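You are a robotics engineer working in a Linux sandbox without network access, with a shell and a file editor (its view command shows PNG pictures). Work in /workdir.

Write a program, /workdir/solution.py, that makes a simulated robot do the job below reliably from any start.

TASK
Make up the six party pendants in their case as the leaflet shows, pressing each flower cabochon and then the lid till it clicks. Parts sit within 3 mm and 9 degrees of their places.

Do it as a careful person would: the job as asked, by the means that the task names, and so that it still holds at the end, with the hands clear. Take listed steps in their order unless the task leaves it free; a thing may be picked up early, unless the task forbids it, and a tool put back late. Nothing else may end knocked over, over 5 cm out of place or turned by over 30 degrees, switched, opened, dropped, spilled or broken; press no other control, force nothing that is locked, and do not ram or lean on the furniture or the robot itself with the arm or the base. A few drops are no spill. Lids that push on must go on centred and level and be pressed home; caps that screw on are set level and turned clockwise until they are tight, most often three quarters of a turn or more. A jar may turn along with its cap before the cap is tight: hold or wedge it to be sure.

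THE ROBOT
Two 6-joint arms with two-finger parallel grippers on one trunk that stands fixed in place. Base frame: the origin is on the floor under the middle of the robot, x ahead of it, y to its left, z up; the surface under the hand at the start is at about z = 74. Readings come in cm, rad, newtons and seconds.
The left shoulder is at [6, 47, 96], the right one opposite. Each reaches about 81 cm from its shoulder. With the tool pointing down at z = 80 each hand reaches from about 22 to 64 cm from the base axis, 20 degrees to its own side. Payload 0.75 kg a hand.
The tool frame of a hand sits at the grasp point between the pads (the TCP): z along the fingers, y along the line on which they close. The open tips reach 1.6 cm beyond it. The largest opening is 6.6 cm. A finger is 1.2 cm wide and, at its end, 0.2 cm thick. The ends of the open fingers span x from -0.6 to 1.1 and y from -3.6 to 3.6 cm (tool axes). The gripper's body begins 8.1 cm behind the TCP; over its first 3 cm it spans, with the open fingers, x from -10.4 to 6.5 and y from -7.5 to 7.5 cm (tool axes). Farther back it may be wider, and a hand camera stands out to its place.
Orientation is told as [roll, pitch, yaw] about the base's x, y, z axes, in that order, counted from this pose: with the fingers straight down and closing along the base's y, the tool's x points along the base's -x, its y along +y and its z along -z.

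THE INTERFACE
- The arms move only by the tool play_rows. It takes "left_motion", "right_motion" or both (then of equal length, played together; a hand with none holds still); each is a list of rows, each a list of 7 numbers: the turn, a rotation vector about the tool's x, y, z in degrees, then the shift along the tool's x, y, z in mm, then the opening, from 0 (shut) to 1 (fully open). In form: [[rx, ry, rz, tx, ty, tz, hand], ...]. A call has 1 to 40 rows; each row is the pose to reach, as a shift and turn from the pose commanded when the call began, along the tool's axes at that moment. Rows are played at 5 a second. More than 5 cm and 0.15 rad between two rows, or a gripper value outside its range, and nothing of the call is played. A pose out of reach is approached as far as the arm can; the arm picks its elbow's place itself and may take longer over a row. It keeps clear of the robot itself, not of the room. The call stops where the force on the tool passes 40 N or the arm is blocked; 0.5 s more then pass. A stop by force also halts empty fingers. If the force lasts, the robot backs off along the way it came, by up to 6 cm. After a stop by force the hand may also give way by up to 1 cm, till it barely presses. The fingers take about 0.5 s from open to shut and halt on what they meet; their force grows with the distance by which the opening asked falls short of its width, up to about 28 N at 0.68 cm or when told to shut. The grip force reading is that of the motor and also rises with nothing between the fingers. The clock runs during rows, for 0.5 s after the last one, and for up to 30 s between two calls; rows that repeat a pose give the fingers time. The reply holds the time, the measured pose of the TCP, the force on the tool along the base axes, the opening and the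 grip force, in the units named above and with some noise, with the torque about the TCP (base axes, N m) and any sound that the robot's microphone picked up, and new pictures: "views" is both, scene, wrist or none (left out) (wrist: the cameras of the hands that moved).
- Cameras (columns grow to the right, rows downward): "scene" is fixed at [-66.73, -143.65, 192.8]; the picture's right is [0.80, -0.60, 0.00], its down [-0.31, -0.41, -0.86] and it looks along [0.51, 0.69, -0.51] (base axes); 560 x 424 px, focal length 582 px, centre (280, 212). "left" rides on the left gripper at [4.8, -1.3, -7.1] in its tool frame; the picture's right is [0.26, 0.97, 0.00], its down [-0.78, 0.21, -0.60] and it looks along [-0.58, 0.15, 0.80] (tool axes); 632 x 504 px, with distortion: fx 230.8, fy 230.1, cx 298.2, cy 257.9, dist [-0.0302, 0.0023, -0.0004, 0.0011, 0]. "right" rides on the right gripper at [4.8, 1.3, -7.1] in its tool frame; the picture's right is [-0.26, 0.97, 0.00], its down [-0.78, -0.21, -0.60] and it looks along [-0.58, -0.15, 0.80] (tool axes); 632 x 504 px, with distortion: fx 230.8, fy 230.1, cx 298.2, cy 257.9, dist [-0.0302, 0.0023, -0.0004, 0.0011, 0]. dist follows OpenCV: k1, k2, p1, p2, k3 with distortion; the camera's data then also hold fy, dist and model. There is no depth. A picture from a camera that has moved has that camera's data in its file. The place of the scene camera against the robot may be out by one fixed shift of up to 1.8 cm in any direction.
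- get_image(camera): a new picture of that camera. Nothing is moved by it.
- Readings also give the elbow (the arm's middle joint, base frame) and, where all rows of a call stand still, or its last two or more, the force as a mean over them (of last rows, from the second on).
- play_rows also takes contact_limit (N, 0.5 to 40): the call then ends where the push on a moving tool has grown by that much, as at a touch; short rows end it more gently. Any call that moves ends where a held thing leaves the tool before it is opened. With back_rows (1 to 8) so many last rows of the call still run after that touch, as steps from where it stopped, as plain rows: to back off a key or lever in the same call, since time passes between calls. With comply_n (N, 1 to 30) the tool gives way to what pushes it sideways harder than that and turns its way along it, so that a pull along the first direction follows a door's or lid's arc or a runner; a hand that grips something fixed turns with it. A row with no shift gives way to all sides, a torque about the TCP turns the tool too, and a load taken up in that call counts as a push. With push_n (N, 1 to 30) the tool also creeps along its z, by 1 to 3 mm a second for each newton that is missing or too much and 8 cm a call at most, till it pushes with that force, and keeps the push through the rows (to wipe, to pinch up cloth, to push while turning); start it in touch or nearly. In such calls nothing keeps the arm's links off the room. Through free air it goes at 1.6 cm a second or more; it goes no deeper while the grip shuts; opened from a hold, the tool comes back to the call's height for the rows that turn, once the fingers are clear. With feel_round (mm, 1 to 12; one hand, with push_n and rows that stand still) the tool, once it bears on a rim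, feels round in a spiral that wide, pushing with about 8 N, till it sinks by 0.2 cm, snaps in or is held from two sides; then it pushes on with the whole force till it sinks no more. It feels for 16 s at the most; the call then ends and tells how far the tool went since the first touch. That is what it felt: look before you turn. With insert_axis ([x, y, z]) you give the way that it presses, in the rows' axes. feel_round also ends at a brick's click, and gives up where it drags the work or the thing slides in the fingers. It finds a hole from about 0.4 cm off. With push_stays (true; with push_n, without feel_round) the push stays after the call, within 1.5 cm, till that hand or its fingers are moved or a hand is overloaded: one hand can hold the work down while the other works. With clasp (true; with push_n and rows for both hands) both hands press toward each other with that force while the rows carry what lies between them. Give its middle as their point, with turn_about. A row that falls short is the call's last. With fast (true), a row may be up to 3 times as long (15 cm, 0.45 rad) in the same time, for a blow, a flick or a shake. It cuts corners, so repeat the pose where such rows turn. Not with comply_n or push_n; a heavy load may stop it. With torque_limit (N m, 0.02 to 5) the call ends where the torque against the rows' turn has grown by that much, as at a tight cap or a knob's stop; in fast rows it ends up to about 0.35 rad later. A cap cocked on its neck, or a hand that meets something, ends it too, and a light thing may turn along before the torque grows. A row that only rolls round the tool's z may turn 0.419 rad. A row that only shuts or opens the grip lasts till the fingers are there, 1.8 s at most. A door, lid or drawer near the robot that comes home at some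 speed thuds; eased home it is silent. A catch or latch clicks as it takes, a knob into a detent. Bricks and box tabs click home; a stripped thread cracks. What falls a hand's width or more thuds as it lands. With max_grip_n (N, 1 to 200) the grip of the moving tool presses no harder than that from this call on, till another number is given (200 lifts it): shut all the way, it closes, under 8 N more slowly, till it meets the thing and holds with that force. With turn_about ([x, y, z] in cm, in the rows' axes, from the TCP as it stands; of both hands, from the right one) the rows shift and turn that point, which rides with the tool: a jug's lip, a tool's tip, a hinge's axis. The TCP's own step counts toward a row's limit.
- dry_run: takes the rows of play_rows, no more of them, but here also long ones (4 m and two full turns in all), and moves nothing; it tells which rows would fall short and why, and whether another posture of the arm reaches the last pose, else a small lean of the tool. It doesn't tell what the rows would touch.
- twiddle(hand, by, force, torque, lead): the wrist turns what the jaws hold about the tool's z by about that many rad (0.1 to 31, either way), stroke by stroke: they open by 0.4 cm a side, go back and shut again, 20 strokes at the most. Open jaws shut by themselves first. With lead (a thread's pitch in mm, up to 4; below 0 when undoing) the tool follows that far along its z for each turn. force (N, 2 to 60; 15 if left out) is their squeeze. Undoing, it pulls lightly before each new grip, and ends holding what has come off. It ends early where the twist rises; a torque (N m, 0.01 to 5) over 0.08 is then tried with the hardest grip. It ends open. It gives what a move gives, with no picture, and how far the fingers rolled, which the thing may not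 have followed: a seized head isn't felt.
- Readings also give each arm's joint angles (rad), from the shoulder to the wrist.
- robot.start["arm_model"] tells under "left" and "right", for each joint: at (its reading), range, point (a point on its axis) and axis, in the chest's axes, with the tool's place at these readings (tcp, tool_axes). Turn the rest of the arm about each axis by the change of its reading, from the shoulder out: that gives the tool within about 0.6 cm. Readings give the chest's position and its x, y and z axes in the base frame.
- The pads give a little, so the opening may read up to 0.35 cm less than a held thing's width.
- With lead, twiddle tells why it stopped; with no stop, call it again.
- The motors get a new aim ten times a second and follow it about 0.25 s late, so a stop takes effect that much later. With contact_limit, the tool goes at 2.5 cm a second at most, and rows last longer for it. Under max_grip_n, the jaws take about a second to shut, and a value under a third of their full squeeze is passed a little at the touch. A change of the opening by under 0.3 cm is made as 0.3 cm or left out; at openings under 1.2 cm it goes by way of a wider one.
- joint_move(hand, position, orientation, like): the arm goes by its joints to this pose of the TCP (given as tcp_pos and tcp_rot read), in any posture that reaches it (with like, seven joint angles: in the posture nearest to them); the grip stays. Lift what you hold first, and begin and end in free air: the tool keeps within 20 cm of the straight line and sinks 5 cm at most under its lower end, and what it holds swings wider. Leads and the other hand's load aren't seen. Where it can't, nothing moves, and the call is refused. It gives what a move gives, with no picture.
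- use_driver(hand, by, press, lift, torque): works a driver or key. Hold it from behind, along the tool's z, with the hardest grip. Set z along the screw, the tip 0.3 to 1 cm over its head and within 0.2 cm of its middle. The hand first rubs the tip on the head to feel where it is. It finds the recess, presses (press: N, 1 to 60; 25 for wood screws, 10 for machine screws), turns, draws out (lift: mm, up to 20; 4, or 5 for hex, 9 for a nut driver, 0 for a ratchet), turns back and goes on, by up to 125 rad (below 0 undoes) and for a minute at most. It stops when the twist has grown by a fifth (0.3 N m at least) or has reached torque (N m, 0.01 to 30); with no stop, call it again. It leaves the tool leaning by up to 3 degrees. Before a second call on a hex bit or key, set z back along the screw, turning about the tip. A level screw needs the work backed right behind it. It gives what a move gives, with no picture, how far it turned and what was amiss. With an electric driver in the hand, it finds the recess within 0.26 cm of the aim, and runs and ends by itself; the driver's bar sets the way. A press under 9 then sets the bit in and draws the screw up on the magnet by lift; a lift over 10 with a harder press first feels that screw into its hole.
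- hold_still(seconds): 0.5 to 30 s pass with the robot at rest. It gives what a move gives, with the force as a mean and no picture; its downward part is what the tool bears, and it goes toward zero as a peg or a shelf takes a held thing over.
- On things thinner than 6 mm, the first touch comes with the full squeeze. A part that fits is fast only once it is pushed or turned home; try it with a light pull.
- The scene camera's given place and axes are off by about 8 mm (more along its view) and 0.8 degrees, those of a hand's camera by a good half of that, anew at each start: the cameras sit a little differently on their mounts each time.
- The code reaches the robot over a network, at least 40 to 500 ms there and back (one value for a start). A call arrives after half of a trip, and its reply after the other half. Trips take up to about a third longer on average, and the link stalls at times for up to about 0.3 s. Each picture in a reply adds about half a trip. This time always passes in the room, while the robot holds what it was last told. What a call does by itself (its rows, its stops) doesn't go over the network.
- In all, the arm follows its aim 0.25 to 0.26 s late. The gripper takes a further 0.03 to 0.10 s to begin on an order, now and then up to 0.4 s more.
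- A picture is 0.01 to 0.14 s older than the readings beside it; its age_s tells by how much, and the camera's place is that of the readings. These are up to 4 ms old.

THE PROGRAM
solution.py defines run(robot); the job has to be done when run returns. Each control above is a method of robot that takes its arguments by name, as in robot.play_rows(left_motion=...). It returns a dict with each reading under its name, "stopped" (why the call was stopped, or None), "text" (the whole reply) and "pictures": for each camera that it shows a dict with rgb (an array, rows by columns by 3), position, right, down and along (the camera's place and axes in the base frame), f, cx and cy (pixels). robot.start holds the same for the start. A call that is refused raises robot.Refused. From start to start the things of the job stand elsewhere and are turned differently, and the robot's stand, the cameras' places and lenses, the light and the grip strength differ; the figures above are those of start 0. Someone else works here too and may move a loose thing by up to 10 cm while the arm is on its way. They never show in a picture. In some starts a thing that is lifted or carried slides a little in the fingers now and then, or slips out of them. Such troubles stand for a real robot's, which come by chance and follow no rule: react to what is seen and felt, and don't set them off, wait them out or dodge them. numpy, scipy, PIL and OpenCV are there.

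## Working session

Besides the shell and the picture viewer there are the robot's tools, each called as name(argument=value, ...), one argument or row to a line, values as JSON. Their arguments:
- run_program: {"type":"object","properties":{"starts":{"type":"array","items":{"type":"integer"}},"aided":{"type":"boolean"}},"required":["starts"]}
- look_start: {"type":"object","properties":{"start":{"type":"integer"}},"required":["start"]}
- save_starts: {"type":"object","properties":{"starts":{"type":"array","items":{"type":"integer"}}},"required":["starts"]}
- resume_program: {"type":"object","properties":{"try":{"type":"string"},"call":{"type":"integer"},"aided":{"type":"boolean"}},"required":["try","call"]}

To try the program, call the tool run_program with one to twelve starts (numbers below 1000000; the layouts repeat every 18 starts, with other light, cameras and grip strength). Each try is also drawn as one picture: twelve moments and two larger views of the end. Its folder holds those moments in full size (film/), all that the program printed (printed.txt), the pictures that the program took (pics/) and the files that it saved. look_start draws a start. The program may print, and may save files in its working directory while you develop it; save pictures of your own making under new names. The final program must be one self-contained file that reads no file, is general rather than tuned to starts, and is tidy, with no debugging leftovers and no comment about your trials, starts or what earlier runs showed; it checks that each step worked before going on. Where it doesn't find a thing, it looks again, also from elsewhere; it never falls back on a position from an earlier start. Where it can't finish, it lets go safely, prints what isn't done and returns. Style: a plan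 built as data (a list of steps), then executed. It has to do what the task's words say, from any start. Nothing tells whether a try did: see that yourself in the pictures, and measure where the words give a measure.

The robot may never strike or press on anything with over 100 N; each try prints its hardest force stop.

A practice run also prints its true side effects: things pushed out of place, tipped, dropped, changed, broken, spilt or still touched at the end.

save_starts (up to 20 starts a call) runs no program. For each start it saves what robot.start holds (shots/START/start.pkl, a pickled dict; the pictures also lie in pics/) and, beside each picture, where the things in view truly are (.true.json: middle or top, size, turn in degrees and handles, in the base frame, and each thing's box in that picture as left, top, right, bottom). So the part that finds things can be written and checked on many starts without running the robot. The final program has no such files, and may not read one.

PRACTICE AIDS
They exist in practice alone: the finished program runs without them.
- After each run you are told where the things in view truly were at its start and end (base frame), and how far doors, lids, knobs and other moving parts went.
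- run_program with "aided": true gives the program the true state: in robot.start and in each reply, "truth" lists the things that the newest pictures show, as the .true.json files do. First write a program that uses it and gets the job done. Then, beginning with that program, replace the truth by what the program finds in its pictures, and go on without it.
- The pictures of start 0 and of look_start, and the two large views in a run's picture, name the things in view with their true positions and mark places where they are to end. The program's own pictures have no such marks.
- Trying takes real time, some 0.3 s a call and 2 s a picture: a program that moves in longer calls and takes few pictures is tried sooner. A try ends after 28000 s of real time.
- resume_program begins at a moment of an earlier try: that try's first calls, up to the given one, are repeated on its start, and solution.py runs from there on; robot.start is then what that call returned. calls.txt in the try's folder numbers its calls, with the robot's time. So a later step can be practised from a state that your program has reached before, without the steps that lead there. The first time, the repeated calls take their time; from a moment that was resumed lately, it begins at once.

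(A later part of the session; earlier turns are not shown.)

```bash
cd /workdir; ls; ls src dev runs; cat dev/build.sh; cat src/a_geometry.py src/b_shapes.py
```

```text
dev
pics
runs
shots
solution.py
src
start0
dev:
G.pkl
__pycache__
base.py
build.sh
calib_data.pkl
cam.py
closeups.pkl
f1.py
f2.py
f3.py
f4.py
f5.py
fing.pkl
g1.py
g2.py
geo.py
k1.py
k2.py
k3.py
k4.py
k5.py
k6.py
k7.py
k8.py
k9.py
kin.py
lib.py
mont.py
o.sh
plot.py
rig.py
sv.py
t1.py
t2.py
t3.py
t4.py
t5.py
v1.py
v2.py
v3.py
v4.py
v5.py
views.pkl

runs:
002_start1
003_start1
004_start0
004_start2
005_start2
005_start6
006_start6
007_start6
008_start2
009_start2
010_start2
011_start2
012_start2

src:
a_geometry.py
b_shapes.py
c_vision.py
d_arm.py
e_parts.py
#!/bin/bash
cd /workdir; cat src/[a-y]_*.py > dev/lib.py
"""Make up six party pendants in their case and close it.

Lengths are in cm, angles in rad.  The world frame sits on the middle of the project board's
top, x away from the robot.  A hand's frame has the tool's axes and sits between the fingertips.
"""
import cv2
import numpy as np
from scipy.spatial.transform import Rotation


class Trouble(Exception):
    """A step did not work."""


# ---------------------------------------------------------------- poses

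DOWN = np.diag([-1., 1., -1.])


def turn(axis, angle):
    """Rotation matrices about the x, y or z axis (0, 1, 2)."""
    i, j = (axis + 1) % 3, (axis + 2) % 3
    R = np.zeros(np.shape(angle) + (3, 3))
    R[..., axis, axis] = 1
    R[..., i, i] = R[..., j, j] = np.cos(angle)
    R[..., j, i] = np.sin(angle)
    R[..., i, j] = -np.sin(angle)
    return R


def pose(R=np.eye(3), p=(0, 0, 0)):
    T = np.zeros(np.broadcast_shapes(np.shape(R)[:-2], np.shape(p)[:-1]) + (4, 4))
    T[..., :3, :3], T[..., :3, 3], T[..., 3, 3] = R, p, 1
    return T


def flat(x, y, yaw=0., z=0.):
    return pose(turn(2, yaw), np.stack(np.broadcast_arrays(x, y, z), -1))


def planar(x):
    return flat(x[..., 0], x[..., 1], x[..., 2])


def raised(T, height):
    return pose(p=(0, 0, height)) @ T


def inv(T):
    return np.linalg.inv(T)


def apply(T, points):
    return points @ np.swapaxes(T[..., :3, :3], -1, -2) + T[..., None, :3, 3]


def rotation(vector):
    return Rotation.from_rotvec(vector).as_matrix()


def rotvec(T):
    return Rotation.from_matrix(T[:3, :3]).as_rotvec()


def nudge(x):
    """The pose of a small shift x[:3] and turn x[3:6]."""
    return pose(rotation(x[..., 3:6]), x[..., :3])


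def difference(A, B):
    """Shift and turn that lead from A to B, along A's axes."""
    D = inv(A) @ B
    return np.r_[D[:3, 3], rotvec(D)]


def distance(A, B):
    return np.linalg.norm(A[:2, 3] - B[:2, 3])


def yaw_of(T):
    return np.arctan2(T[1, 0] - T[0, 1], T[0, 0] + T[1, 1])


def tilt_of(T):
    return np.arccos(np.clip(T[2, 2], -1, 1))


def unit(v):
    return v / (np.linalg.norm(v, axis=-1, keepdims=True) + 1e-12)


def grid(*axes):
    return np.stack(np.meshgrid(*axes, indexing='ij'), -1).reshape(-1, len(axes))


def at_height(points, z):
    return np.c_[points, np.broadcast_to(z, len(points))]


def jacobian(function, x):
    y = function(x)
    return y, np.stack([(function(x + 1e-5 * e) - y) / 1e-5 for e in np.eye(len(x))], -1)


# ---------------------------------------------------------------- the arm's links

UPPER_ARM, FOREARM, WRIST, ELBOW_BEND = 30.585, 30., 20., .19595
TIPS = pose(p=(.2, 0, 1.6))


def forward(q):
    """The TCP's pose, seen from the shoulder, at the joint angles q."""
    upper = turn(2, q[0]) @ turn(1, q[1] + ELBOW_BEND)
    fore = turn(2, q[0]) @ turn(1, q[1] + q[2])
    R = fore @ turn(2, q[3]) @ turn(1, q[4]) @ turn(2, q[5])
    return pose(R, upper[:, 2] * UPPER_ARM + fore[:, 2] * FOREARM + R[:, 2] * WRIST)


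def backward(T):
    """Joint angles for TCP poses; a pose out of reach gives a straight elbow."""
    wrist = T[..., :3, 3] - T[..., :3, 2] * WRIST
    swing = np.arctan2(wrist[..., 1], wrist[..., 0])
    span = (wrist ** 2).sum(-1) - UPPER_ARM ** 2 - FOREARM ** 2
    bend = np.arccos(np.clip(span / (2 * UPPER_ARM * FOREARM), -1, 1))
    lean = (np.arctan2(np.hypot(wrist[..., 0], wrist[..., 1]), wrist[..., 2])
            - np.arctan2(FOREARM * np.sin(bend), UPPER_ARM + FOREARM * np.cos(bend)))
    M = turn(1, -lean - bend) @ turn(2, -swing) @ T[..., :3, :3]
    return np.stack([swing, lean - ELBOW_BEND, bend + ELBOW_BEND,
                     np.arctan2(M[..., 1, 2], M[..., 0, 2]),
                     np.arccos(np.clip(M[..., 2, 2], -1, 1)),
                     np.arctan2(M[..., 2, 1], -M[..., 2, 0])], -1)


def joint_room(q):
    """How far the joints are inside the range in which the arm works well."""
    low, high = np.array([[-2.9, -1.6, .5, -2.6, .3, -2.95], [2.9, 1.16, 2.95, 2.6, 2.1, 2.95]])
    return np.minimum(q - low, high - q).min(-1)


def levers(q):
    """How much the arm's weight bears on each joint, as a share of the most that it can."""
    out = np.sin(q[1] + ELBOW_BEND), np.sin(q[1] + q[2])
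    hand = (turn(1, q[1] + q[2]) @ turn(2, q[3]) @ turn(1, q[4]))
    return np.array([0, .5 * out[0] + .4 * out[1] + .1 * hand[0, 2], .8 * out[1] + .2 * hand[0, 2],
                     out[1] * hand[1, 2], -hand[2, 0], 0])


# ---------------------------------------------------------------- the things' shapes

TABLE = -1.1
BOARD_HALF, BOARD_BORDER = np.array([15.04, 34.1]), .42
CASE_HALF, INSERT_HALF = np.array([2.95, 17.5]), np.array([2.593, 17.14])
CASE_RIM, INSERT_TOP, RECESS_FLOOR = .667, 1.386, .871
RECESS_MARGIN, RECESS_PITCH, RECESS_SHIFT = .343, 5.6, -.292
NOTCH_RADIUS, LOOP_AHEAD = .491, .46
ANGLES = np.radians(np.arange(360) + .5)


def directions(angles):
    return np.stack([np.cos(angles), np.sin(angles)], -1)


def around(discs):
    """The outline round some discs (x, y, radius), as a function of its normal."""
    discs = np.array(discs, float)

    def outline(normals):
        chosen = discs[np.argmax(normals @ discs[:, :2].T + discs[:, 2], -1)]
        return chosen[..., :2] + normals * chosen[..., 2:]
    return outline


def ellipse(*half):
    return lambda normals: unit(normals * half) * half


def rectangle(half, radius):
    return around([(*(sign * (half - radius)), radius) for sign in grid((1, -1), (1, -1))])


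def trace(outline, margin, count):
    """Evenly spaced points on an outline grown by a margin, and their normals."""
    normals = directions(np.r_[ANGLES, ANGLES[0]])
    both = np.c_[outline(normals) + normals * margin, normals]
    length = np.r_[0, np.cumsum(np.linalg.norm(np.diff(both[:, :2], axis=0), axis=1))]
    marks = (np.arange(count) + .5) * length[-1] / count
    both = np.stack([np.interp(marks, length, column) for column in both.T], -1)
    return both[:, :2], unit(both[:, 2:])


class Shape:
    """A pendant's form: its cabochon's outline and colour, and its recess.  x points to the loop."""

    def __init__(self, name, slot, outline, symmetry, colour, rgb, grips):
        self.name, self.outline, self.symmetry = name, outline, symmetry
        self.colour, self.rgb, self.grips = colour, np.array(rgb, float), np.radians(grips)
        self.loop = np.array([outline(np.array([1., 0.]))[0] + LOOP_AHEAD, 0])
        self.recess = flat(RECESS_SHIFT, (2.5 - slot) * RECESS_PITCH, z=RECESS_FLOOR)


SHAPES = [
    Shape('round', 0, around([(0, 0, 1.354)]), 24, 'red', (200, 45, 45), (45, 60, 75, 90, 105, 120, 135)),
    Shape('square', 1, rectangle(np.array([1.258, 1.258]), .449), 4, 'yellow', (205, 165, 35), (90,)),
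    Shape('teardrop', 2, around([(-.338, 0, 1.183), (1.267, 0, .254)]), 1, 'blue', (55, 110, 185),
          (62, 76, 90, 104, 118)),
    Shape('hexagon', 3, around([(*(1.145 * d), .305) for d in directions(np.arange(6) * np.pi / 3)]), 6,
          'pink', (205, 115, 145), (30, 90, 150)),
    Shape('oval', 4, ellipse(1.52, 1.124), 2, 'purple', (130, 65, 165), (90,)),
    Shape('triangle', 5, around([(.987, 0, .426), (-.987, 1.137, .426), (-.987, -1.137, .426)]), 3,
          'green', (70, 145, 70), (60, 120)),
]

# A finger, in the hand's frame with y counted outward from its pad: the corners along its
# silhouette, and two convex pieces that cover it.
FINGER_LINES = np.array([[(-2.07, .452, -4.6), (-.417, 0, 0)], [(-.417, 0, 0), (.417, 0, 0)],
                         [(.545, .222, 0), (1.119, 1.389, -2.8)]])
FINGER_PIECES = [
    np.array([(-.417, 0, 0), (.417, 0, 0), (.545, .222, 0), (-.417, .222, 0), (-2.07, .452, -4.6),
              (-2.07, 2.2, -4.6), (1.49, 2.14, -4.6), (1.49, .45, -4.6)]),
    np.array([(1.45, .4, -4.4), (1.45, 2.1, -4.4), (2.1, .4, -5.3), (2.1, 2.4, -5.3), (2.4, .4, -6.3),
              (2.4, 2.6, -6.3), (2.4, .5, -9), (2.4, 3.5, -9), (-2.9, .5, -6.8), (-2.07, .45, -4.6),
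              (-2.9, 3, -6.8), (-1.5, .4, -9.5)])]
FULL_OPENING = 6.6


def on_fingers(points, opening):
    """Points of the one finger and of its mirror image, in the hand's frame."""
    return [(points + (0, opening / 2, 0)) * (1, side, 1) for side in (1, -1)]
```

```bash
cd /workdir; cat src/c_vision.py
```

```text
# ---------------------------------------------------------------- pictures and edges

BRIGHT, DARK = (1 / 3, 1 / 3, 1 / 3), (-1 / 3, -1 / 3, -1 / 3)
TEAL, GOLD = (-1., .5, .5), (.7, .15, -.85)


def sample(image, uv):
    """The image's values at the pixel places uv."""
    places = uv.reshape(-1, 2).astype(np.float32)
    rows = np.resize(places, (len(places) // 1024 + 1, 1024, 2))
    values = cv2.remap(image, rows, None, cv2.INTER_LINEAR, borderMode=cv2.BORDER_REPLICATE)
    return values.reshape(-1, *image.shape[2:])[:len(places)].reshape(uv.shape[:-1] + image.shape[2:])


class View:
    """A hand camera's picture, its pose in the world, and which of its pixels are not hidden."""

    def __init__(self, picture):
        self.rgb = cv2.GaussianBlur(picture['rgb'].astype(np.float32), (0, 0), .6)
        self.focal = np.array([picture['f'], picture.get('fy', picture['f'])])
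        self.centre = np.array([picture['cx'], picture['cy']])
        self.lens = picture.get('dist', [0] * 5)
        self.pose = np.eye(4)
        self.clear = np.zeros(self.rgb.shape[:2], np.uint8)
        self.clear[4:-4, 4:-4] = 1
        self.layers = {}

    def layer(self, mix, blur=0.):
        """One mix of red, green and blue."""
        if (mix, blur) not in self.layers:
            image = self.rgb @ np.float32(mix)
            self.layers[mix, blur] = cv2.GaussianBlur(image, (0, 0), blur) if blur else image
        return self.layers[mix, blur]

    def pixels(self, points):
        """Where points in the camera's frame show."""
        depth = np.maximum(points[..., 2], .2 * np.hypot(points[..., 0], points[..., 1]) + 1e-6)
        x, y = points[..., 0] / depth, points[..., 1] / depth
        k1, k2, p1, p2, k3 = self.lens
        r = x * x + y * y
        gain = 1 + r * (k1 + r * (k2 + r * k3))
        return np.stack([x * gain + 2 * p1 * x * y + p2 * (r + 2 * x * x),
                         y * gain + p1 * (r + 2 * y * y) + 2 * p2 * x * y], -1) * self.focal + self.centre

    def project(self, points):
        return self.pixels(apply(inv(self.pose), points))

    def shows(self, uv):
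        return sample(self.clear, uv) > 0

    def hide(self, points, margin=3):
        """Mark what the convex body round some points in the camera's frame covers."""
        hull = cv2.convexHull(np.round(self.pixels(points)).astype(np.int32))
        cv2.fillConvexPoly(self.clear, hull, 0)
        cv2.polylines(self.clear, [hull], True, 0, 2 * margin)

    def across(self, T, points, tangents):
        """Pixel places of edge points, and the picture's direction from outside to inside."""
        uv = self.pixels(apply(T, points))
        along = unit(self.pixels(apply(T, points + .01 * tangents)) - uv)
        return uv, along[..., ::-1] * (1, -1)


def find_steps(image, uv, normal, reach):
    """The rising step nearest to each pixel place along its normal: how far off, and how steep."""
    marks = np.arange(-reach - 1, reach + 1.1, .5)
    line = uv[:, None] + normal[:, None] * marks[:, None]
    side = normal[:, None, ::-1] * (1, -1)
    profile = sum(sample(image, line + k * side) for k in (-1, 0, 1)) / 3
    slope = profile[:, 2:] - profile[:, :-2]
    before, at, after, marks = slope[:, :-2], slope[:, 1:-1], slope[:, 2:], marks[2:-2]
    peaks = np.where((at >= after) & (at > before), at, 0)
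    k = np.argmax(np.minimum(peaks, 12) * np.exp(-.5 * (marks / reach) ** 2) + .02 * peaks, 1)
    pick = np.arange(len(k)), k
    bend = np.minimum(before[pick] - 2 * at[pick] + after[pick], -1e-6)
    return marks[k] + .25 * np.clip((before[pick] - after[pick]) / bend, -1, 1), peaks[pick]


def flat_edge(points, normals, z):
    """Level edge points whose normals point to the side where the layer is low."""
    return at_height(points, z), at_height(normals[:, ::-1] * (-1, 1), 0)


def facing(eye, points, normals):
    return ((eye[:2] - points) * normals).sum(1) > 0


def fit(targets, covariance, reaches, start=0., noise=.7):
    """Fit unknowns x, at first 0 with the given covariance, so that edges lie on a picture's steps.

    A target is (view, edges, place): place(x) is the thing's pose in the camera's frame, and
    edges(eye) lists (layer, points, tangents) as seen from eye.  Returns x, its covariance, and
    for each target how many edge points were in view and how many of them were met.
    """
    x, prior = np.zeros(len(covariance)) + start, np.linalg.inv(covariance)
    for reach in reaches:
        matches, seen = [], []
        for view, edges, place in targets:
            T, found = place(x), [np.zeros((0, 7))]
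            seen.append(0)
            for mix, points, tangents in edges(inv(T)[:3, 3]):
                uv, normal = view.across(T, points, tangents)
                shown = view.shows(uv)
                if shown.any():
                    off, steep = find_steps(view.layer(mix), uv[shown], normal[shown], reach)
                    rows = np.c_[points[shown], uv[shown] + normal[shown] * off[:, None], normal[shown]]
                    found.append(rows[steep > 3])
                    seen[-1] += shown.sum()
            matches.append(np.vstack(found))

        def misses(x):
            return np.concatenate([((view.pixels(apply(place(x), m[:, :3])) - m[:, 3:5]) * m[:, 5:]).sum(1)
                                   for (view, _, place), m in zip(targets, matches)])
        r, J = jacobian(misses, x)
        step = np.zeros(len(x))
        for _ in range(4):
            weight = 1 / (1 + ((r + J @ step) / (.25 * reach)) ** 2) / max(noise, .3 * reach) ** 2
            information = J.T @ (J * weight[:, None]) + prior
            step = -np.linalg.solve(information, J.T @ (weight * r) + prior @ x)
        x = x + step
    hits = np.split(abs(misses(x)) < .7, np.cumsum([len(m) for m in matches])[:-1])
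    return x, np.linalg.inv(information), np.array(seen), np.array([hit.sum() for hit in hits])


def contrast(targets, xs, width):
    """For many values of the unknowns: how well the edges lie on steps, within about width pixels."""
    total = np.zeros(len(xs))
    for view, edges, place in targets:
        poses = place(xs)
        for mix, points, tangents in edges(inv(poses[0])[:3, 3]):
            uv, normal = view.across(poses, points[::2], tangents[::2])
            image = view.layer(mix, .5 * width)
            rise = sample(image, uv + width * normal) - sample(image, uv - width * normal)
            total += (np.tanh(rise / 25) * view.shows(uv)).sum(1)
    return total


def explore(targets, covariance, widths, count=600):
    """A first value for fit(), from ever narrower random draws."""
    random = np.random.default_rng(0)
    best = np.zeros((1, len(covariance)))
    spread = 1.3 * np.linalg.cholesky(covariance).T
    for width in widths:
        xs = np.vstack([best, best[random.integers(len(best), size=count)]
                        + random.normal(size=(count, len(covariance))) @ spread])
        best = xs[np.argsort(-contrast(targets, xs, width))[:6]]
        spread = spread * .45
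    return best[0]


class Chart:
    """The work area from above, on a level plane."""
    CORNER, SIZE = np.array([-30., -50.]), np.array([60, 100])

    def __init__(self, z, scale):
        self.scale, self.shape = scale, tuple(self.SIZE * scale)
        self.points = at_height(self.place(grid(*map(np.arange, self.shape))), z)

    def place(self, cells):
        return self.CORNER + np.asarray(cells) / self.scale

    def draw(self, view):
        """The view's colours on the plane, and where it shows them."""
        uv = view.project(self.points).reshape(*self.shape, 2)
        return sample(view.rgb, uv), view.shows(uv)


def spot(views, edges, z, blur, yaws):
    """The level pose at which a large thing's edges match the views best, anywhere in the work area."""
    chart = Chart(z, 3)
    groups = edges(np.array([0, 0, 50.]))
    slopes = {mix: np.zeros((*chart.shape, 2), np.float32) for mix, _, _ in groups}
    for view in views:
        rgb, shown = chart.draw(view)
        shown = cv2.erode(shown.astype(np.uint8), np.ones((5, 5)))
        for mix in slopes:
            slopes[mix] += np.tanh(np.dstack(np.gradient(rgb @ np.float32(mix))) / 10) * shown[..., None]
    half = int(max(np.linalg.norm(points, axis=1).max() for _, points, _ in groups) * chart.scale) + 2
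    slopes = {mix: np.pad(cv2.GaussianBlur(image, (0, 0), blur * chart.scale), ((half,) * 2, (half,) * 2, (0, 0)))
              for mix, image in slopes.items()}
    best = -np.inf, None
    for yaw in yaws:
        stencils = {mix: np.zeros((2 * half + 1, 2 * half + 1, 2), np.float32) for mix in slopes}
        for mix, points, tangents in groups:
            cells = np.round(points @ turn(2, yaw).T * chart.scale).astype(int) + half
            stencils[mix][cells[:, 0], cells[:, 1]] += (tangents @ turn(2, yaw + np.pi / 2).T)[:, :2]
        score = sum(cv2.matchTemplate(slopes[mix], stencils[mix], cv2.TM_CCORR) for mix in slopes)
        if score.max() > best[0]:
            best = score.max(), np.r_[chart.place(np.unravel_index(score.argmax(), score.shape)), yaw]
    return best[1]


def finger_edges(opening):
    shares = np.linspace(.08, .92, 12)[:, None]
    points = np.vstack([a + (b - a) * shares for a, b in FINGER_LINES])
    tangents = np.repeat(FINGER_LINES[:, 1] - FINGER_LINES[:, 0], len(shares), 0)
    both = np.vstack(on_fingers(points, opening)), np.vstack([-tangents, tangents * (1, -1, 1)])
    return lambda eye: [(DARK, *both)]


BOARD_OUTLINE = trace(rectangle(BOARD_HALF - BOARD_BORDER, .01), 0, 300)
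INSERT_OUTLINE = trace(rectangle(INSERT_HALF, .2), 0, 200)


def board_edges(eye):
    points, normals = BOARD_OUTLINE
    sight = at_height(points, 0) - eye
    bleed = .0018 * np.linalg.norm(sight, axis=1, keepdims=True)
    return [(TEAL, *flat_edge(points - normals * bleed, normals, 0))]


def recess_outline(shape):
    points, normals = trace(shape.outline, RECESS_MARGIN, 48)
    keep = (points[:, 0] < 0) | (abs(points[:, 1]) > .6)
    notch = directions(np.linspace(-1.3, 1.3, 7))
    points = np.vstack([points[keep], shape.loop + NOTCH_RADIUS * notch])
    return points + shape.recess[:2, 3], np.vstack([normals[keep], notch])


RECESS_OUTLINES = {shape: recess_outline(shape) for shape in SHAPES}


def case_edges(empty):
    """The dark insert's outline, and the light floors of the empty recesses."""
    def edges(eye):
        points, normals = INSERT_OUTLINE
        found = [(DARK, *flat_edge(points, normals, np.where(facing(eye, points, normals), CASE_RIM, INSERT_TOP)))]
        for points, normals in (RECESS_OUTLINES[shape] for shape in empty):
            heights = np.where(facing(eye, points, normals), INSERT_TOP, RECESS_FLOOR)
            found.append((BRIGHT, *flat_edge(points, normals, heights)))
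        return found
    return edges
```

```bash
cd /workdir; cat src/d_arm.py
```

```text
# ---------------------------------------------------------------- where everything is

# What sets a hand apart from its readings: each joint's offset, gain and sag, the pose of the
# arm's base, that of the hand on the wrist, and a small part that changes from place to place.
ARM_SPREAD = np.r_[.03, .025, .025, .05, .035, .08, [.008] * 6, 1e-6, [.01] * 4, 1e-6,
                   .6, .6, 1., .01, .01, .01, .15, .1, .15, [.008] * 3, [.025] * 3, [.001] * 3]
ARM_STATE = {'left': np.arange(36), 'right': np.arange(36, 72)}
BOARD_STATE, CASE_STATE = np.arange(72, 75), np.arange(75, 78)
TABLE_HEIGHT, WORK_AHEAD = 74., 46.


class Estimate:
    """A Kalman filter over both arms' errors, the board's pose before the robot and the case's on the board."""

    def __init__(self):
        self.state = np.zeros(78)
        self.state[BOARD_STATE] = WORK_AHEAD, 0, 0
        self.covariance = np.diag(np.r_[ARM_SPREAD, ARM_SPREAD, [2, 2, .06, .5, .5, .03]] ** 2)

    @property
    def board(self):
        return planar(self.state[BOARD_STATE])

    @property
    def case(self):
        return planar(self.state[CASE_STATE])

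    def loosen(self, indices, spread):
        self.covariance[indices, indices] += np.square(spread)

    def fade(self, indices, spread, kept):
        """Keep only a share of what is known about a passing error."""
        self.state[indices] *= kept
        self.covariance[indices] *= kept
        self.covariance[:, indices] *= kept
        self.loosen(indices, spread * np.sqrt(1 - kept ** 2))

    def update(self, J, x, covariance):
        """Take in a fitted value and covariance of the unknowns J @ state."""
        before = J @ self.covariance @ J.T
        gain = np.linalg.solve(before, J @ self.covariance).T
        self.state = self.state + gain @ x
        self.covariance = self.covariance - gain @ (before - covariance) @ gain.T
        self.covariance = (self.covariance + self.covariance.T) / 2


# ---------------------------------------------------------------- one arm

# The corners of the fingers, of the camera and of the gripper's body, in the hand's frame.
HAND_CORNERS = np.vstack([*on_fingers(FINGER_PIECES[0], 4.), grid((-10.6, 6.3), (-7.5, 7.5), (-9.7, -13.)),
                          grid((3.5, 6.3), (-3., 3.), (-8.,))])
CRUISE = 4.


class Arm:
    """Moves one hand by its true pose in the world, against its joints' friction."""

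    def __init__(self, robot, side, estimate):
        self.robot, self.side, self.estimate = robot, side, estimate
        self.indices = np.r_[ARM_STATE[side], BOARD_STATE]
        start = robot.start
        self.shoulder = pose(p=np.add(start['chest position'], start['arm_model'][side]['point'][1]))
        self.base = raised(self.shoulder, TABLE - TABLE_HEIGHT)
        self.read(start)
        picture = start['pictures'][side]
        axes = Rotation.from_matrix(np.transpose([picture[k] for k in ('right', 'down', 'along')]))
        self.mount = inv(self.shoulder @ forward(self.q) @ TIPS) @ pose(axes.as_matrix(), picture['position'])
        self.command, self.grip = self.q, self.opening
        self.way = np.zeros(6, int)
        self.learnt = np.zeros((2, 6))
        self.last_look, self.looks = self.q, 0

    def read(self, reply):
        R = Rotation.from_euler('xyz', reply[self.side + '_tcp_rot']).as_matrix() @ DOWN
        self.q = backward(inv(self.shoulder) @ pose(R, reply[self.side + '_tcp_pos']))
        self.opening = reply[self.side + '_gripper_width']
        self.reply = reply

    def errors(self):
        return self.estimate.state[self.indices]

    def root(self, e):
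        return inv(planar(e[36:])) @ self.base @ nudge(e[18:24])

    def hand(self, q=None, errors=None):
        """The hand's true pose at the joint readings q."""
        q, e = self.q if q is None else q, self.errors() if errors is None else errors
        return self.root(e) @ forward(q + self.bending(q, e)) @ TIPS @ nudge(e[24:30] + e[30:36])

    @staticmethod
    def bending(q, e):
        return e[:6] + e[6:12] * (q - (0, .5, 1.4, 0, 1.2, 0)) + e[12:18] * (levers(q) - (0, .8, .8, 0, 0, 0))

    def rough_joints(self, T):
        e = self.errors()
        return backward(inv(self.root(e)) @ T @ inv(TIPS @ nudge(e[24:30] + e[30:36]))) - e[:6]

    def joints(self, T):
        """The joint readings at which the hand is truly at T."""
        q, e = self.rough_joints(T), self.errors()
        return q + e[:6] - self.bending(q, e)

    def lag(self, q, way):
        """How far friction and weight keep each joint from its command, moving up (0) or down (1) in angle."""
        load = levers(q)
        usual = np.array([(-.002, .007, -.003, -.001, -.003, -.004),
                          (.002, .01 + .04 * load[1], .012, .002, .004, .004)])
        return (usual + self.learnt)[way, np.arange(6)]

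    def play(self, commands, grip=None, rest=1, **options):
        """Play joint commands, with as many rows between them as the limits of a row ask for."""
        self.grip = self.grip if grip is None else grip
        queue = []
        for a, b in zip([self.command, *commands], commands):
            step = difference(forward(a), forward(b))
            count = int(max(np.linalg.norm(step[:3]) / 4, np.linalg.norm(step[3:]) / .12, abs(b - a).max() / .15)) + 1
            queue += [a + (b - a) * (k + 1) / count for k in range(count)]
        queue += queue[-1:] * rest
        for first in range(0, len(queue), 20):
            part = queue[first:first + 20]
            steps = [difference(forward(self.command), forward(q)) for q in part]
            rows = [[*np.degrees(s[3:]), *(10 * s[:3]), self.grip / FULL_OPENING] for s in steps]
            self.read(self.robot.play_rows(**{self.side + '_motion': np.array(rows).tolist()}, **options))
            self.command = part[-1]
            if self.reply['stopped']:
                return False
        return True

    def follow(self, path, moving=None, **options):
        """Go through joint readings, leading each joint by its lag."""
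        commands, before = [], self.q
        moving = np.ones(6, bool) if moving is None else moving
        for q in path:
            self.way = np.where(moving & (abs(q - before) > 5e-4), q < before, self.way)
            commands.append(np.where(moving, q - self.lag(q, self.way), self.command))
            before = q
        done = self.play(commands, **options)
        if done:
            miss = np.clip(self.q - path[-1], -.012, .012)
            self.learnt[self.way, np.arange(6)] += .5 * miss * moving
        return done

    def anchor(self, T):
        """Go to T by the joints, which also makes the commanded pose known."""
        q = self.joints(T)
        tcp = self.shoulder @ forward(q)
        self.read(self.robot.joint_move(hand=self.side, position=tcp[:3, 3].tolist(),
                                        orientation=Rotation.from_matrix(tcp[:3, :3] @ DOWN).as_euler('xyz').tolist()))
        self.command = q

    def line(self, A, B):
        """Joint readings along the straight way between two hand poses."""
        step = difference(A, B)
        count = int(max(np.linalg.norm(step[:3]) / 2.5, np.linalg.norm(step[3:]) / .1)) + 1
        return [self.joints(A @ nudge(step * (k + 1) / count)) for k in range(count)]

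    def glide(self, T, **options):
        return self.follow(self.line(self.hand(), T), **options)

    def travel(self, T, **options):
        """Rise clear of everything, swing over and come down to T."""
        def clear(T):
            return raised(T, max(0, CRUISE - apply(T, HAND_CORNERS)[:, 2].min()))
        here = self.hand()
        a, b = self.joints(clear(here)), self.joints(clear(T))
        count = int(max(distance(here, T) / 3.2, abs(b - a).max() / .1)) + 1
        path = [self.joints(clear(self.hand(a + (b - a) * (k + 1) / count))) for k in range(count)]
        rise = self.line(here, clear(here)) if clear(here)[2, 3] > here[2, 3] else []
        sink = self.line(clear(T), T) if clear(T)[2, 3] > T[2, 3] else []
        return self.follow(rise + path + sink, **options)

    def settle(self, T, sideways, upward, angle=.03, tries=12):
        """Correct the hand's pose until its origin is within the given distances of T's."""
        goal = self.joints(T)
        for _ in range(tries):
            miss = self.hand()[:3, 3] - T[:3, 3]
            askew = np.linalg.norm(difference(self.hand(), T)[3:]) > angle
            if np.hypot(*miss[:2]) < sideways and abs(miss[2]) < upward and not askew:
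                return True
            if askew:
                q, moving = goal, abs(goal - self.q) > .004
            else:
                J = jacobian(lambda q: self.hand(q)[:3, 3], self.q)[1]
                q, moving = self.correction(J, miss, np.array([sideways, sideways, upward]))
            if not self.follow([q], moving, rest=0):
                return False
        return False

    def correction(self, J, miss, tolerance):
        """The fewest of the three large joints that can take up a miss, and their new readings."""
        best = None
        for moving in grid(*[(False, True)] * 3, *[(False,)] * 3)[1:]:
            A = J[:, moving] / tolerance[:, None]
            step = np.linalg.lstsq(A, -miss / tolerance, rcond=None)[0]
            cost = np.sum((A @ step + miss / tolerance) ** 2) + np.sum((A * np.array([.001, .003, .002, 0, 0, 0])[moving]) ** 2)
            if best is None or cost < best[0]:
                best = cost, moving, step
        q = self.q.copy()
        q[best[1]] += best[2]
        return q, best[1]

    def set_grip(self, opening, **options):
        return self.play([self.command], grip=opening, rest=1, **options)

    def picture(self):
        return self.robot.get_image(camera=self.side)['pictures'][self.side]

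    def view(self, picture):
        view = View(picture)
        view.pose = self.hand() @ self.mount
        view.clear[430:] = 0
        for piece in FINGER_PIECES:
            for points in on_fingers(piece, self.opening):
                view.hide(apply(inv(self.mount), points))
        return view

    def find_mount(self, shots):
        """Fit the camera's place on the hand to pictures of the fingers at several openings."""
        def place(x):
            return inv(self.mount @ nudge(x))
        targets = [(View(picture), finger_edges(opening), place) for picture, opening in shots]
        covariance = np.diag([.5] * 3 + [.007] * 3) ** 2
        start = explore(targets, covariance, (10, 7, 5, 3))
        x, _, seen, met = fit(targets, covariance, (8, 6, 4, 3, 2, 2), start, noise=.3)
        if met.sum() < .7 * seen.sum():
            return False
        self.mount = self.mount @ nudge(x)
        return True

    def register(self, view, empty):
        """Refine the estimate by the board's and the case's edges in a view.

        Tells whether the case was met where expected, or None if too little of it shows.
        """
        estimate = self.estimate
        estimate.fade(self.indices[30:36], ARM_SPREAD[30:], np.exp(-np.linalg.norm(self.q - self.last_look) / .25 - .05))
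        estimate.loosen(self.indices[:30], ARM_SPREAD[:30] * (.3 * .5 ** self.looks + .002))
        estimate.loosen(CASE_STATE, (.01, .01, .0005))
        self.last_look, self.looks = self.q, self.looks + 1
        camera, case = self.hand() @ self.mount, estimate.state[CASE_STATE]
        J = np.zeros((9, 78))
        J[:6, self.indices] = jacobian(lambda e: difference(camera, self.hand(errors=e) @ self.mount), self.errors())[1]
        J[6:, CASE_STATE] = np.eye(3)
        targets = [(view, board_edges, lambda x: inv(camera @ nudge(x))),
                   (view, case_edges(empty), lambda x: inv(camera @ nudge(x)) @ planar(case + x[..., 6:]))]
        for attempt in range(3):
            covariance = J @ estimate.covariance @ J.T
            shift, swing = np.diag(covariance)[[0, 1, 2, 6, 7]].sum(), np.diag(covariance)[3:6].sum()
            unsure = attempt == 1 or np.sqrt(swing + shift / camera[2, 3] ** 2) > .025
            used = targets[:1] if attempt == 2 else targets
            start = explore(used, covariance, (12, 8, 5, 3)) if unsure else 0.
            x, after, seen, met = fit(used, covariance, (8, 6, 4, 3, 2, 2)[0 if unsure else 2:], start)
            if attempt == 2 or seen[1] < 40 or met[1] > .6 * seen[1]:
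                break
            estimate.loosen(CASE_STATE, (.4, .4, .02))
        self.info = unsure, attempt, seen, met
        estimate.update(J, x, after)
        view.pose = self.hand() @ self.mount
        return False if attempt == 2 else None if seen[1] < 40 else True
```

```bash
cd /workdir; cat src/e_parts.py; cat dev/rig.py; cat solution.py; cat dev/o.sh dev/sv.py
```

```text
# ---------------------------------------------------------------- settings and cabochons

PAD = np.array([(x, 0, z) for z in np.arange(0, -1.2, -.05) for x in np.linspace(-.417 + .36 * z, .417 - .2 * z, 13)])


class Part:
    """A loose part.  Its frame sits under the middle of its outline."""
    margin = wall = grip_height = 0.

    def __init__(self, shape):
        self.shape, self.pose = shape, None
        self.points, self.normals = trace(shape.outline, self.margin, 60)
        self.body = np.vstack([at_height(self.points[::3], z) for z in (0, self.wall)])

    def grasp(self, angle, pitch):
        """The hand's pose in the part's frame, closing along angle, and the part's width there."""
        ends = self.shape.outline(directions(angle + np.array([-.02, .02, np.pi - .02, np.pi + .02])))
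        R = turn(2, angle - np.pi / 2) @ DOWN @ turn(1, pitch)
        pad = PAD @ R.T
        height = self.grip_height - pad[:, 2].min()
        touching = pad[pad[:, 2] + height < self.wall].mean(0)
        width = (ends[:2] - ends[2:]).mean(0) @ directions(angle) + 2 * self.margin
        return pose(R, (*(ends.mean(0) - touching[:2]), height)), width


class Setting(Part):
    margin, wall, grip_height = .25, .83, .33

    def __init__(self, shape):
        super().__init__(shape)
        self.name, self.symmetry, self.grips = shape.name + ' setting', 1, shape.grips
        self.body = np.vstack([self.body, at_height(shape.loop + .37 * directions(np.array([-1., 0, 1.])), .43)])

    def edges(self, eye):
        """The rim's outer edge, its inner edge where the wall below it shows, and the loop."""
        points, normals = self.points, self.normals
        outer = (points[:, 0] < 0) | (abs(points[:, 1]) > .35)
        inner = ((eye[:2] - points) * normals).sum(1) < -.2 * eye[2]
        found = [(GOLD, *flat_edge(points[outer], normals[outer], self.wall)),
                 (BRIGHT, *flat_edge((points - .19 * normals)[inner], -normals[inner], self.wall))]
        if eye[0] > -.5 * eye[2]:
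            ring, hole = directions(np.linspace(-1.5, 1.5, 11)), directions(np.linspace(-1.2, 1.2, 5))
            found += [(GOLD, *flat_edge(self.shape.loop + .367 * ring, ring, .43)),
                      (GOLD, *flat_edge(self.shape.loop + .16 * hole, -hole, .43))]
        return found


class Cabochon(Part):
    margin, wall, grip_height = -.014, .86, .38

    def __init__(self, shape):
        super().__init__(shape)
        self.name, self.symmetry = shape.colour + ' cabochon', shape.symmetry
        turns = np.arange(self.symmetry) * 2 * np.pi / self.symmetry
        self.grips = np.unique(np.round((shape.grips[:, None] + turns + .001) % np.pi - .001, 4))
        self.mix = tuple(1.2 * unit(shape.rgb - shape.rgb.mean()))

    def edges(self, eye):
        """The silhouette: the shoulder where the wall is turned away, the foot where it shows."""
        shown = ((eye[:2] - self.points) * self.normals).sum(1) / abs(eye[2])
        keep = (shown < .03) | (shown > .15)
        foot = shown[keep] > .1
        points = self.points[keep] - .02 * foot[:, None] * self.normals[keep]
        return [(self.mix, *flat_edge(points, self.normals[keep], np.where(foot, 0, self.wall)))]


def measure(part, guess, views, spread, reaches=(6, 4, 3, 2, 2)):
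    """Fit a part's pose to views.  Returns it with the share of its edge points that were met in each."""
    targets = [(view, part.edges, lambda x, C=inv(view.pose) @ guess: C @ nudge(x)) for view in views]
    x, _, seen, met = fit(targets, np.diag(spread) ** 2, reaches, noise=.5)
    return guess @ nudge(x), met / np.maximum(seen, 20)


class Lid(Part):
    wall, grip_height = 2.26, .9
    name, symmetry, grips = 'lid', 2, np.zeros(1)
    LINE = [(trace(rectangle(np.array([2.66, 17.205]) + .107 * side, .01), 0, 160), side) for side in (1, -1)]

    def __init__(self):
        super().__init__(Shape('lid', 0, rectangle(CASE_HALF, .2), 2, 'clear', (0, 0, 0), (0,)))

    def edges(self, eye):
        """Both edges of the gold line on its top."""
        return [(GOLD, *flat_edge(points, side * normals, self.wall)) for (points, normals), side in self.LINE]


import sys,pickle
sys.path.insert(0,'/workdir/dev')
from lib import *
np.set_printoptions(precision=3,suppress=True,linewidth=170)
LOG=[];VIEWS=[]
_follow=Arm.follow
def follow(s,path,moving=None,**k):
    q0=s.q;c0=s.command;r=_follow(s,path,moving,**k)
    LOG.append(dict(side=s.side,q0=q0,c0=c0,goal=path[-1],n=len(path),moving=moving,q=s.q,c=s.command,way=s.way.copy(),learnt=s.learnt.copy(),stopped=s.reply['stopped']));return r
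Arm.follow=follow
def down(x,y,z,yaw=0,pitch=0): return pose(turn(2,yaw)@DOWN@turn(1,pitch),(x,y,z))
class Rig:
    def __init__(s,robot):
        s.robot=robot;s.est=Estimate();s.arms={k:Arm(robot,k,s.est) for k in('left','right')};s.empty=list(SHAPES);s.out=open('out.txt','w')
        s.truth={t['name']:t for t in robot.start.get('truth',[])}
    def p(s,*a): print(*a,file=s.out,flush=True)
    def look(s,a,tag=''):
        h=a.hand();a.play([a.command],rest=0,views='wrist');r=a.reply;s.crept=a.hand()[:3,3]-h[:3,3];v=a.view(r['pictures'][a.side]);v.met=a.register(v,s.empty)
        s.truth.update({t['name']:t for t in r.get('truth',[])})
        VIEWS.append(dict(tag=tag,side=a.side,pic=r['pictures'][a.side],pose=v.pose,hand=a.hand(),opening=a.opening,mount=a.mount,case=s.est.case,info=a.info));return v
    def park(s,a):
        sg=1 if a.side=='left' else -1
        a.travel(inv(s.est.board)@down(32,42*sg,22,-.2*sg))
    def start(s):
        for a in s.arms.values():
            sg=1 if a.side=='left' else -1
            a.anchor(down(-14,38*sg,24));s1=(a.picture(),a.opening);a.set_grip(2.5);s.p('mount',a.find_mount([s1,(a.picture(),a.opening)]));a.set_grip(6.6)
        for a in s.arms.values():
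            sg=1 if a.side=='left' else -1
            a.travel(inv(s.est.board)@down(42,14*sg,24,0,.3))
            if sg==1:
                pic=a.picture();s.est.state[BOARD_STATE]+=spot([a.view(pic)],board_edges,0,1.,np.arange(-.6,.61,.05));s.est.state[CASE_STATE]=spot([a.view(pic)],case_edges(SHAPES),1.2,.4,np.arange(-1.5,1.51,.05))
            s.look(a,'cal')
            for x,y,z,yaw,pitch in[(2,20,14,-.9,0),(-4,10,7,0,.3),(-2,12,9,-1.6,0),(3,16,7,1.2,0),(0,24,9,-2.4,-.2)]:
                T=down(x,y*sg,z,yaw*sg,pitch)
                if joint_room(a.joints(T))<0: s.p('skip',T[:3,3]);continue
                a.travel(T);h=a.hand();s.look(a,'cal');s.p(a.info,a.hand()[:3,3]-h[:3,3])
            s.park(a)
    def guess(s,part):
        t=[t for n,t in s.truth.items() if n.startswith(part.name.split()[0])][0];b=s.truth['teal project board']
        yaw=np.radians(t['yaw']+90);c=np.array(t['centre'][:2])-b['centre'][:2]-isinstance(part,Setting)*.3*directions(yaw)
        return flat(*c,yaw,t['foot_top_z'][0]-75.1)
    def tr(s,part): return [(t['centre'],t['yaw'],t['tilt']) for n,t in s.truth.items() if n.startswith(part.name.split()[0].replace("lid","clear"))]
    def dump(s): pickle.dump(dict(log=LOG,views=VIEWS,start=s.robot.start),open('log.pkl','wb'))
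    def choose(s,a,part,goal,pitches=(0,.15,-.15,.3,-.3,.45,-.45,.6,-.6)):
        best=None
        for ang in np.r_[part.grips,part.grips+np.pi]:
            for pt in pitches:
                G,w=part.grasp(ang,pt);A=part.pose@G
                if joint_room(a.rough_joints(raised(A,np.zeros(1)[0])))<.03:continue
                for k in range(part.symmetry):
                    B=goal@flat(0,0,k*2*np.pi/part.symmetry);room=min(joint_room(a.rough_joints(A)),joint_room(a.rough_joints(B@G)))
                    c=abs(pt)-.3*min(room,.3)
                    if room>.03 and(best is None or c<best[0]):best=c,G,w,B,pt
        return best
    def pick(s,a,part,G,w):
        FL=[.15,.15,.02,.005,.005,.05]
        a.travel(raised(part.pose@G,3.5),grip=min(6.6,w+1.4));v=s.look(a,'hover');T,m=measure(part,part.pose,[v],FL);s.p(part.name,'hover',difference(part.pose,T),m);part.pose=T
        a.glide(raised(T@G,.4));n=len(LOG);s.p('down',a.hand()[:3,3]-raised(T@G,.4)[:3,3]);ok=a.settle(T@G,.12,.08);s.p('settle',ok,len(LOG)-n,a.hand()[:3,3]-(T@G)[:3,3])
        v=s.look(a,'at');T,m=measure(part,part.pose,[v],FL);s.p('at',difference(part.pose,T),m,difference(T@G,a.hand()));part.pose=T
        h=a.hand();a.set_grip(0);s.p('closed',a.opening,w,a.reply[a.side+'_finger_force'],a.hand()[:3,3]-h[:3,3])
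        v=s.look(a,'closed');T,m=measure(part,part.pose,[v],[.15,.15,.05,.03,.03,.06]);s.p('closed',difference(part.pose,T),m,difference(T@G,a.hand()));held=inv(a.hand())@T
        a.glide(raised(a.hand(),3.5));return s.inhand(a,part,held,'lifted')
    def inhand(s,a,part,held,tag):
        v=s.look(a,tag);T,m=measure(part,a.hand()@held,[v],[.1,.1,.05,.05,.05,.05]);s.p(tag,difference(a.hand()@held,T),m,a.opening,a.info);return inv(a.hand())@T
    def put(s,a,part,held,goal,gap,w,tol=.04):
        a.travel(raised(goal()@inv(held),gap+1.5));held=s.inhand(a,part,held,'over')
        a.glide(raised(goal()@inv(held),gap+.4));held=s.inhand(a,part,held,'near');n=len(LOG)
        want=raised(goal(),gap);ok=a.settle(want@inv(held),tol,.07,tries=30);s.p('settle',ok,len(LOG)-n,difference(want,a.hand()@held))
        held=s.inhand(a,part,held,'settled');s.p('crept',s.crept,'before release',difference(goal(),a.hand()@held))
        h=a.hand();a.set_grip(w+.8);s.p('open',a.hand()[:3,3]-h[:3,3],a.reply['text'].count('ound'))
        a.glide(raised(a.hand(),3));v=s.look(a,'released');T,m=measure(part,goal(),[v],[.1,.1,.15,.1,.1,.05]);s.p('released',difference(goal(),T),m,s.tr(part));part.pose=T
    def press(s,a,part,force,pitch_opts=(0,.15,-.15,.3,-.3,.45,-.45)):
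        best=None
        for yaw in np.arange(0,6.28,.26):
            for pt in pitch_opts:
                T=down(*part.pose[:2,3],part.pose[2,3]+1.1+.417*abs(np.sin(pt)),yaw,pt);room=joint_room(a.rough_joints(T));c=abs(pt)-.3*min(room,.3)
                if room>.03 and(best is None or c<best[0]):best=c,T,pt
        T=best[1];a.travel(raised(T,1.5),grip=0);a.glide(raised(T,.4));a.settle(raised(T,.3),.12,.15);s.look(a,'prepress');s.p('press pitch',best[2])
        K=np.array([43,265,227,10.4,37,10.4])*100;q0=a.joints(T);J=jacobian(lambda q:a.hand(q)[:3,3],q0)[1];way=(J[2]>0).astype(int);side=np.zeros(3)
        for f in force:
            c=a.joints(pose(p=side)@T)-np.where(np.arange(6)==1,a.lag(q0,way),0)-J[2]*f/K
            a.play([c],rest=2);t=a.reply['text'].split('\n');d=a.hand()[:3,3]-T[:3,3];side[:2]-=.7*d[:2]
            s.p(f,d,side[:2],a.reply[a.side+'_force'],a.reply['stopped'],[l for l in t[1:] if not l.startswith(('left','right','chest'))],{k:a.reply[k] for k in set(a.reply)-set(s.robot.start) if 'left' not in k and 'right' not in k})
            if a.reply['stopped']: break
        a.play([a.joints(raised(a.hand(),3))]);a.anchor(raised(T,4));a.set_grip(5)
        v=s.look(a,'pressed');T,m=measure(part,part.pose,[v],[.1,.1,.15,.1,.1,.05]);s.p('pressed',difference(part.pose,T),m,s.tr(part));part.pose=T
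import sys
sys.path.insert(0,'/workdir/dev')
from rig import *
def run(robot):
  r=Rig(robot)
  try:
    r.start();L,R=r.arms['left'],r.arms['right'];a=L
    p=Lid();a.travel(down(0,10,24,0,.2));v=r.look(a,'survey');x=spot([v],p.edges,2.26,.25,np.arange(-1.5,1.51,.03));r.p(x)
    p.pose,m=measure(p,planar(x),[v],[.4,.4,.02,.002,.002,.04]);r.p(p.pose[:3,3],m)
    goal=lambda:raised(r.est.case,CASE_RIM)
    _,G,w,B,pt=r.choose(a,p,goal());r.p('-----',p.name,pt,G)
    held=r.pick(a,p,G,w);r.put(a,p,held,goal,.85,w-.1,.06)
    p.pose=raised(p.pose,2.26-1.1)
    r.press(a,p,range(0,30,3));r.p('lid',r.tr(p));r.park(a)
  finally: r.dump()
#!/bin/bash
cd /workdir; d=${1:-$(ls runs | tail -1)}; tail -n +13 runs/$d/out.txt | sed 's/array//g; s/np.False_/F/g;s/np.True_/T/g' | grep -v "hover\|^at \|^over\|^near\|^down\|^closed\|^lifted\|^settled"
import sys,pickle
sys.path.insert(0,'/workdir/dev')
from mont import *
V=pickle.load(open(f'runs/{sys.argv[1]}/log.pkl','rb'))['views'];tags=sys.argv[2].split(',')
V=[(k,v) for k,v in enumerate(V) if v['tag'] in tags or str(k) in tags]
mont([v['pic']['rgb'][(slice(0,400),slice(0,632),slice(None,None,-1)) if len(sys.argv)>5 else (slice(120,320),slice(190,420),slice(None,None,-1))] for k,v in V],'pics/a.png',int(sys.argv[3]) if len(sys.argv)>3 else 6,float(sys.argv[4]) if len(sys.argv)>4 else 1.35,[f"{k} {v['tag']}" for k,v in V])
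```

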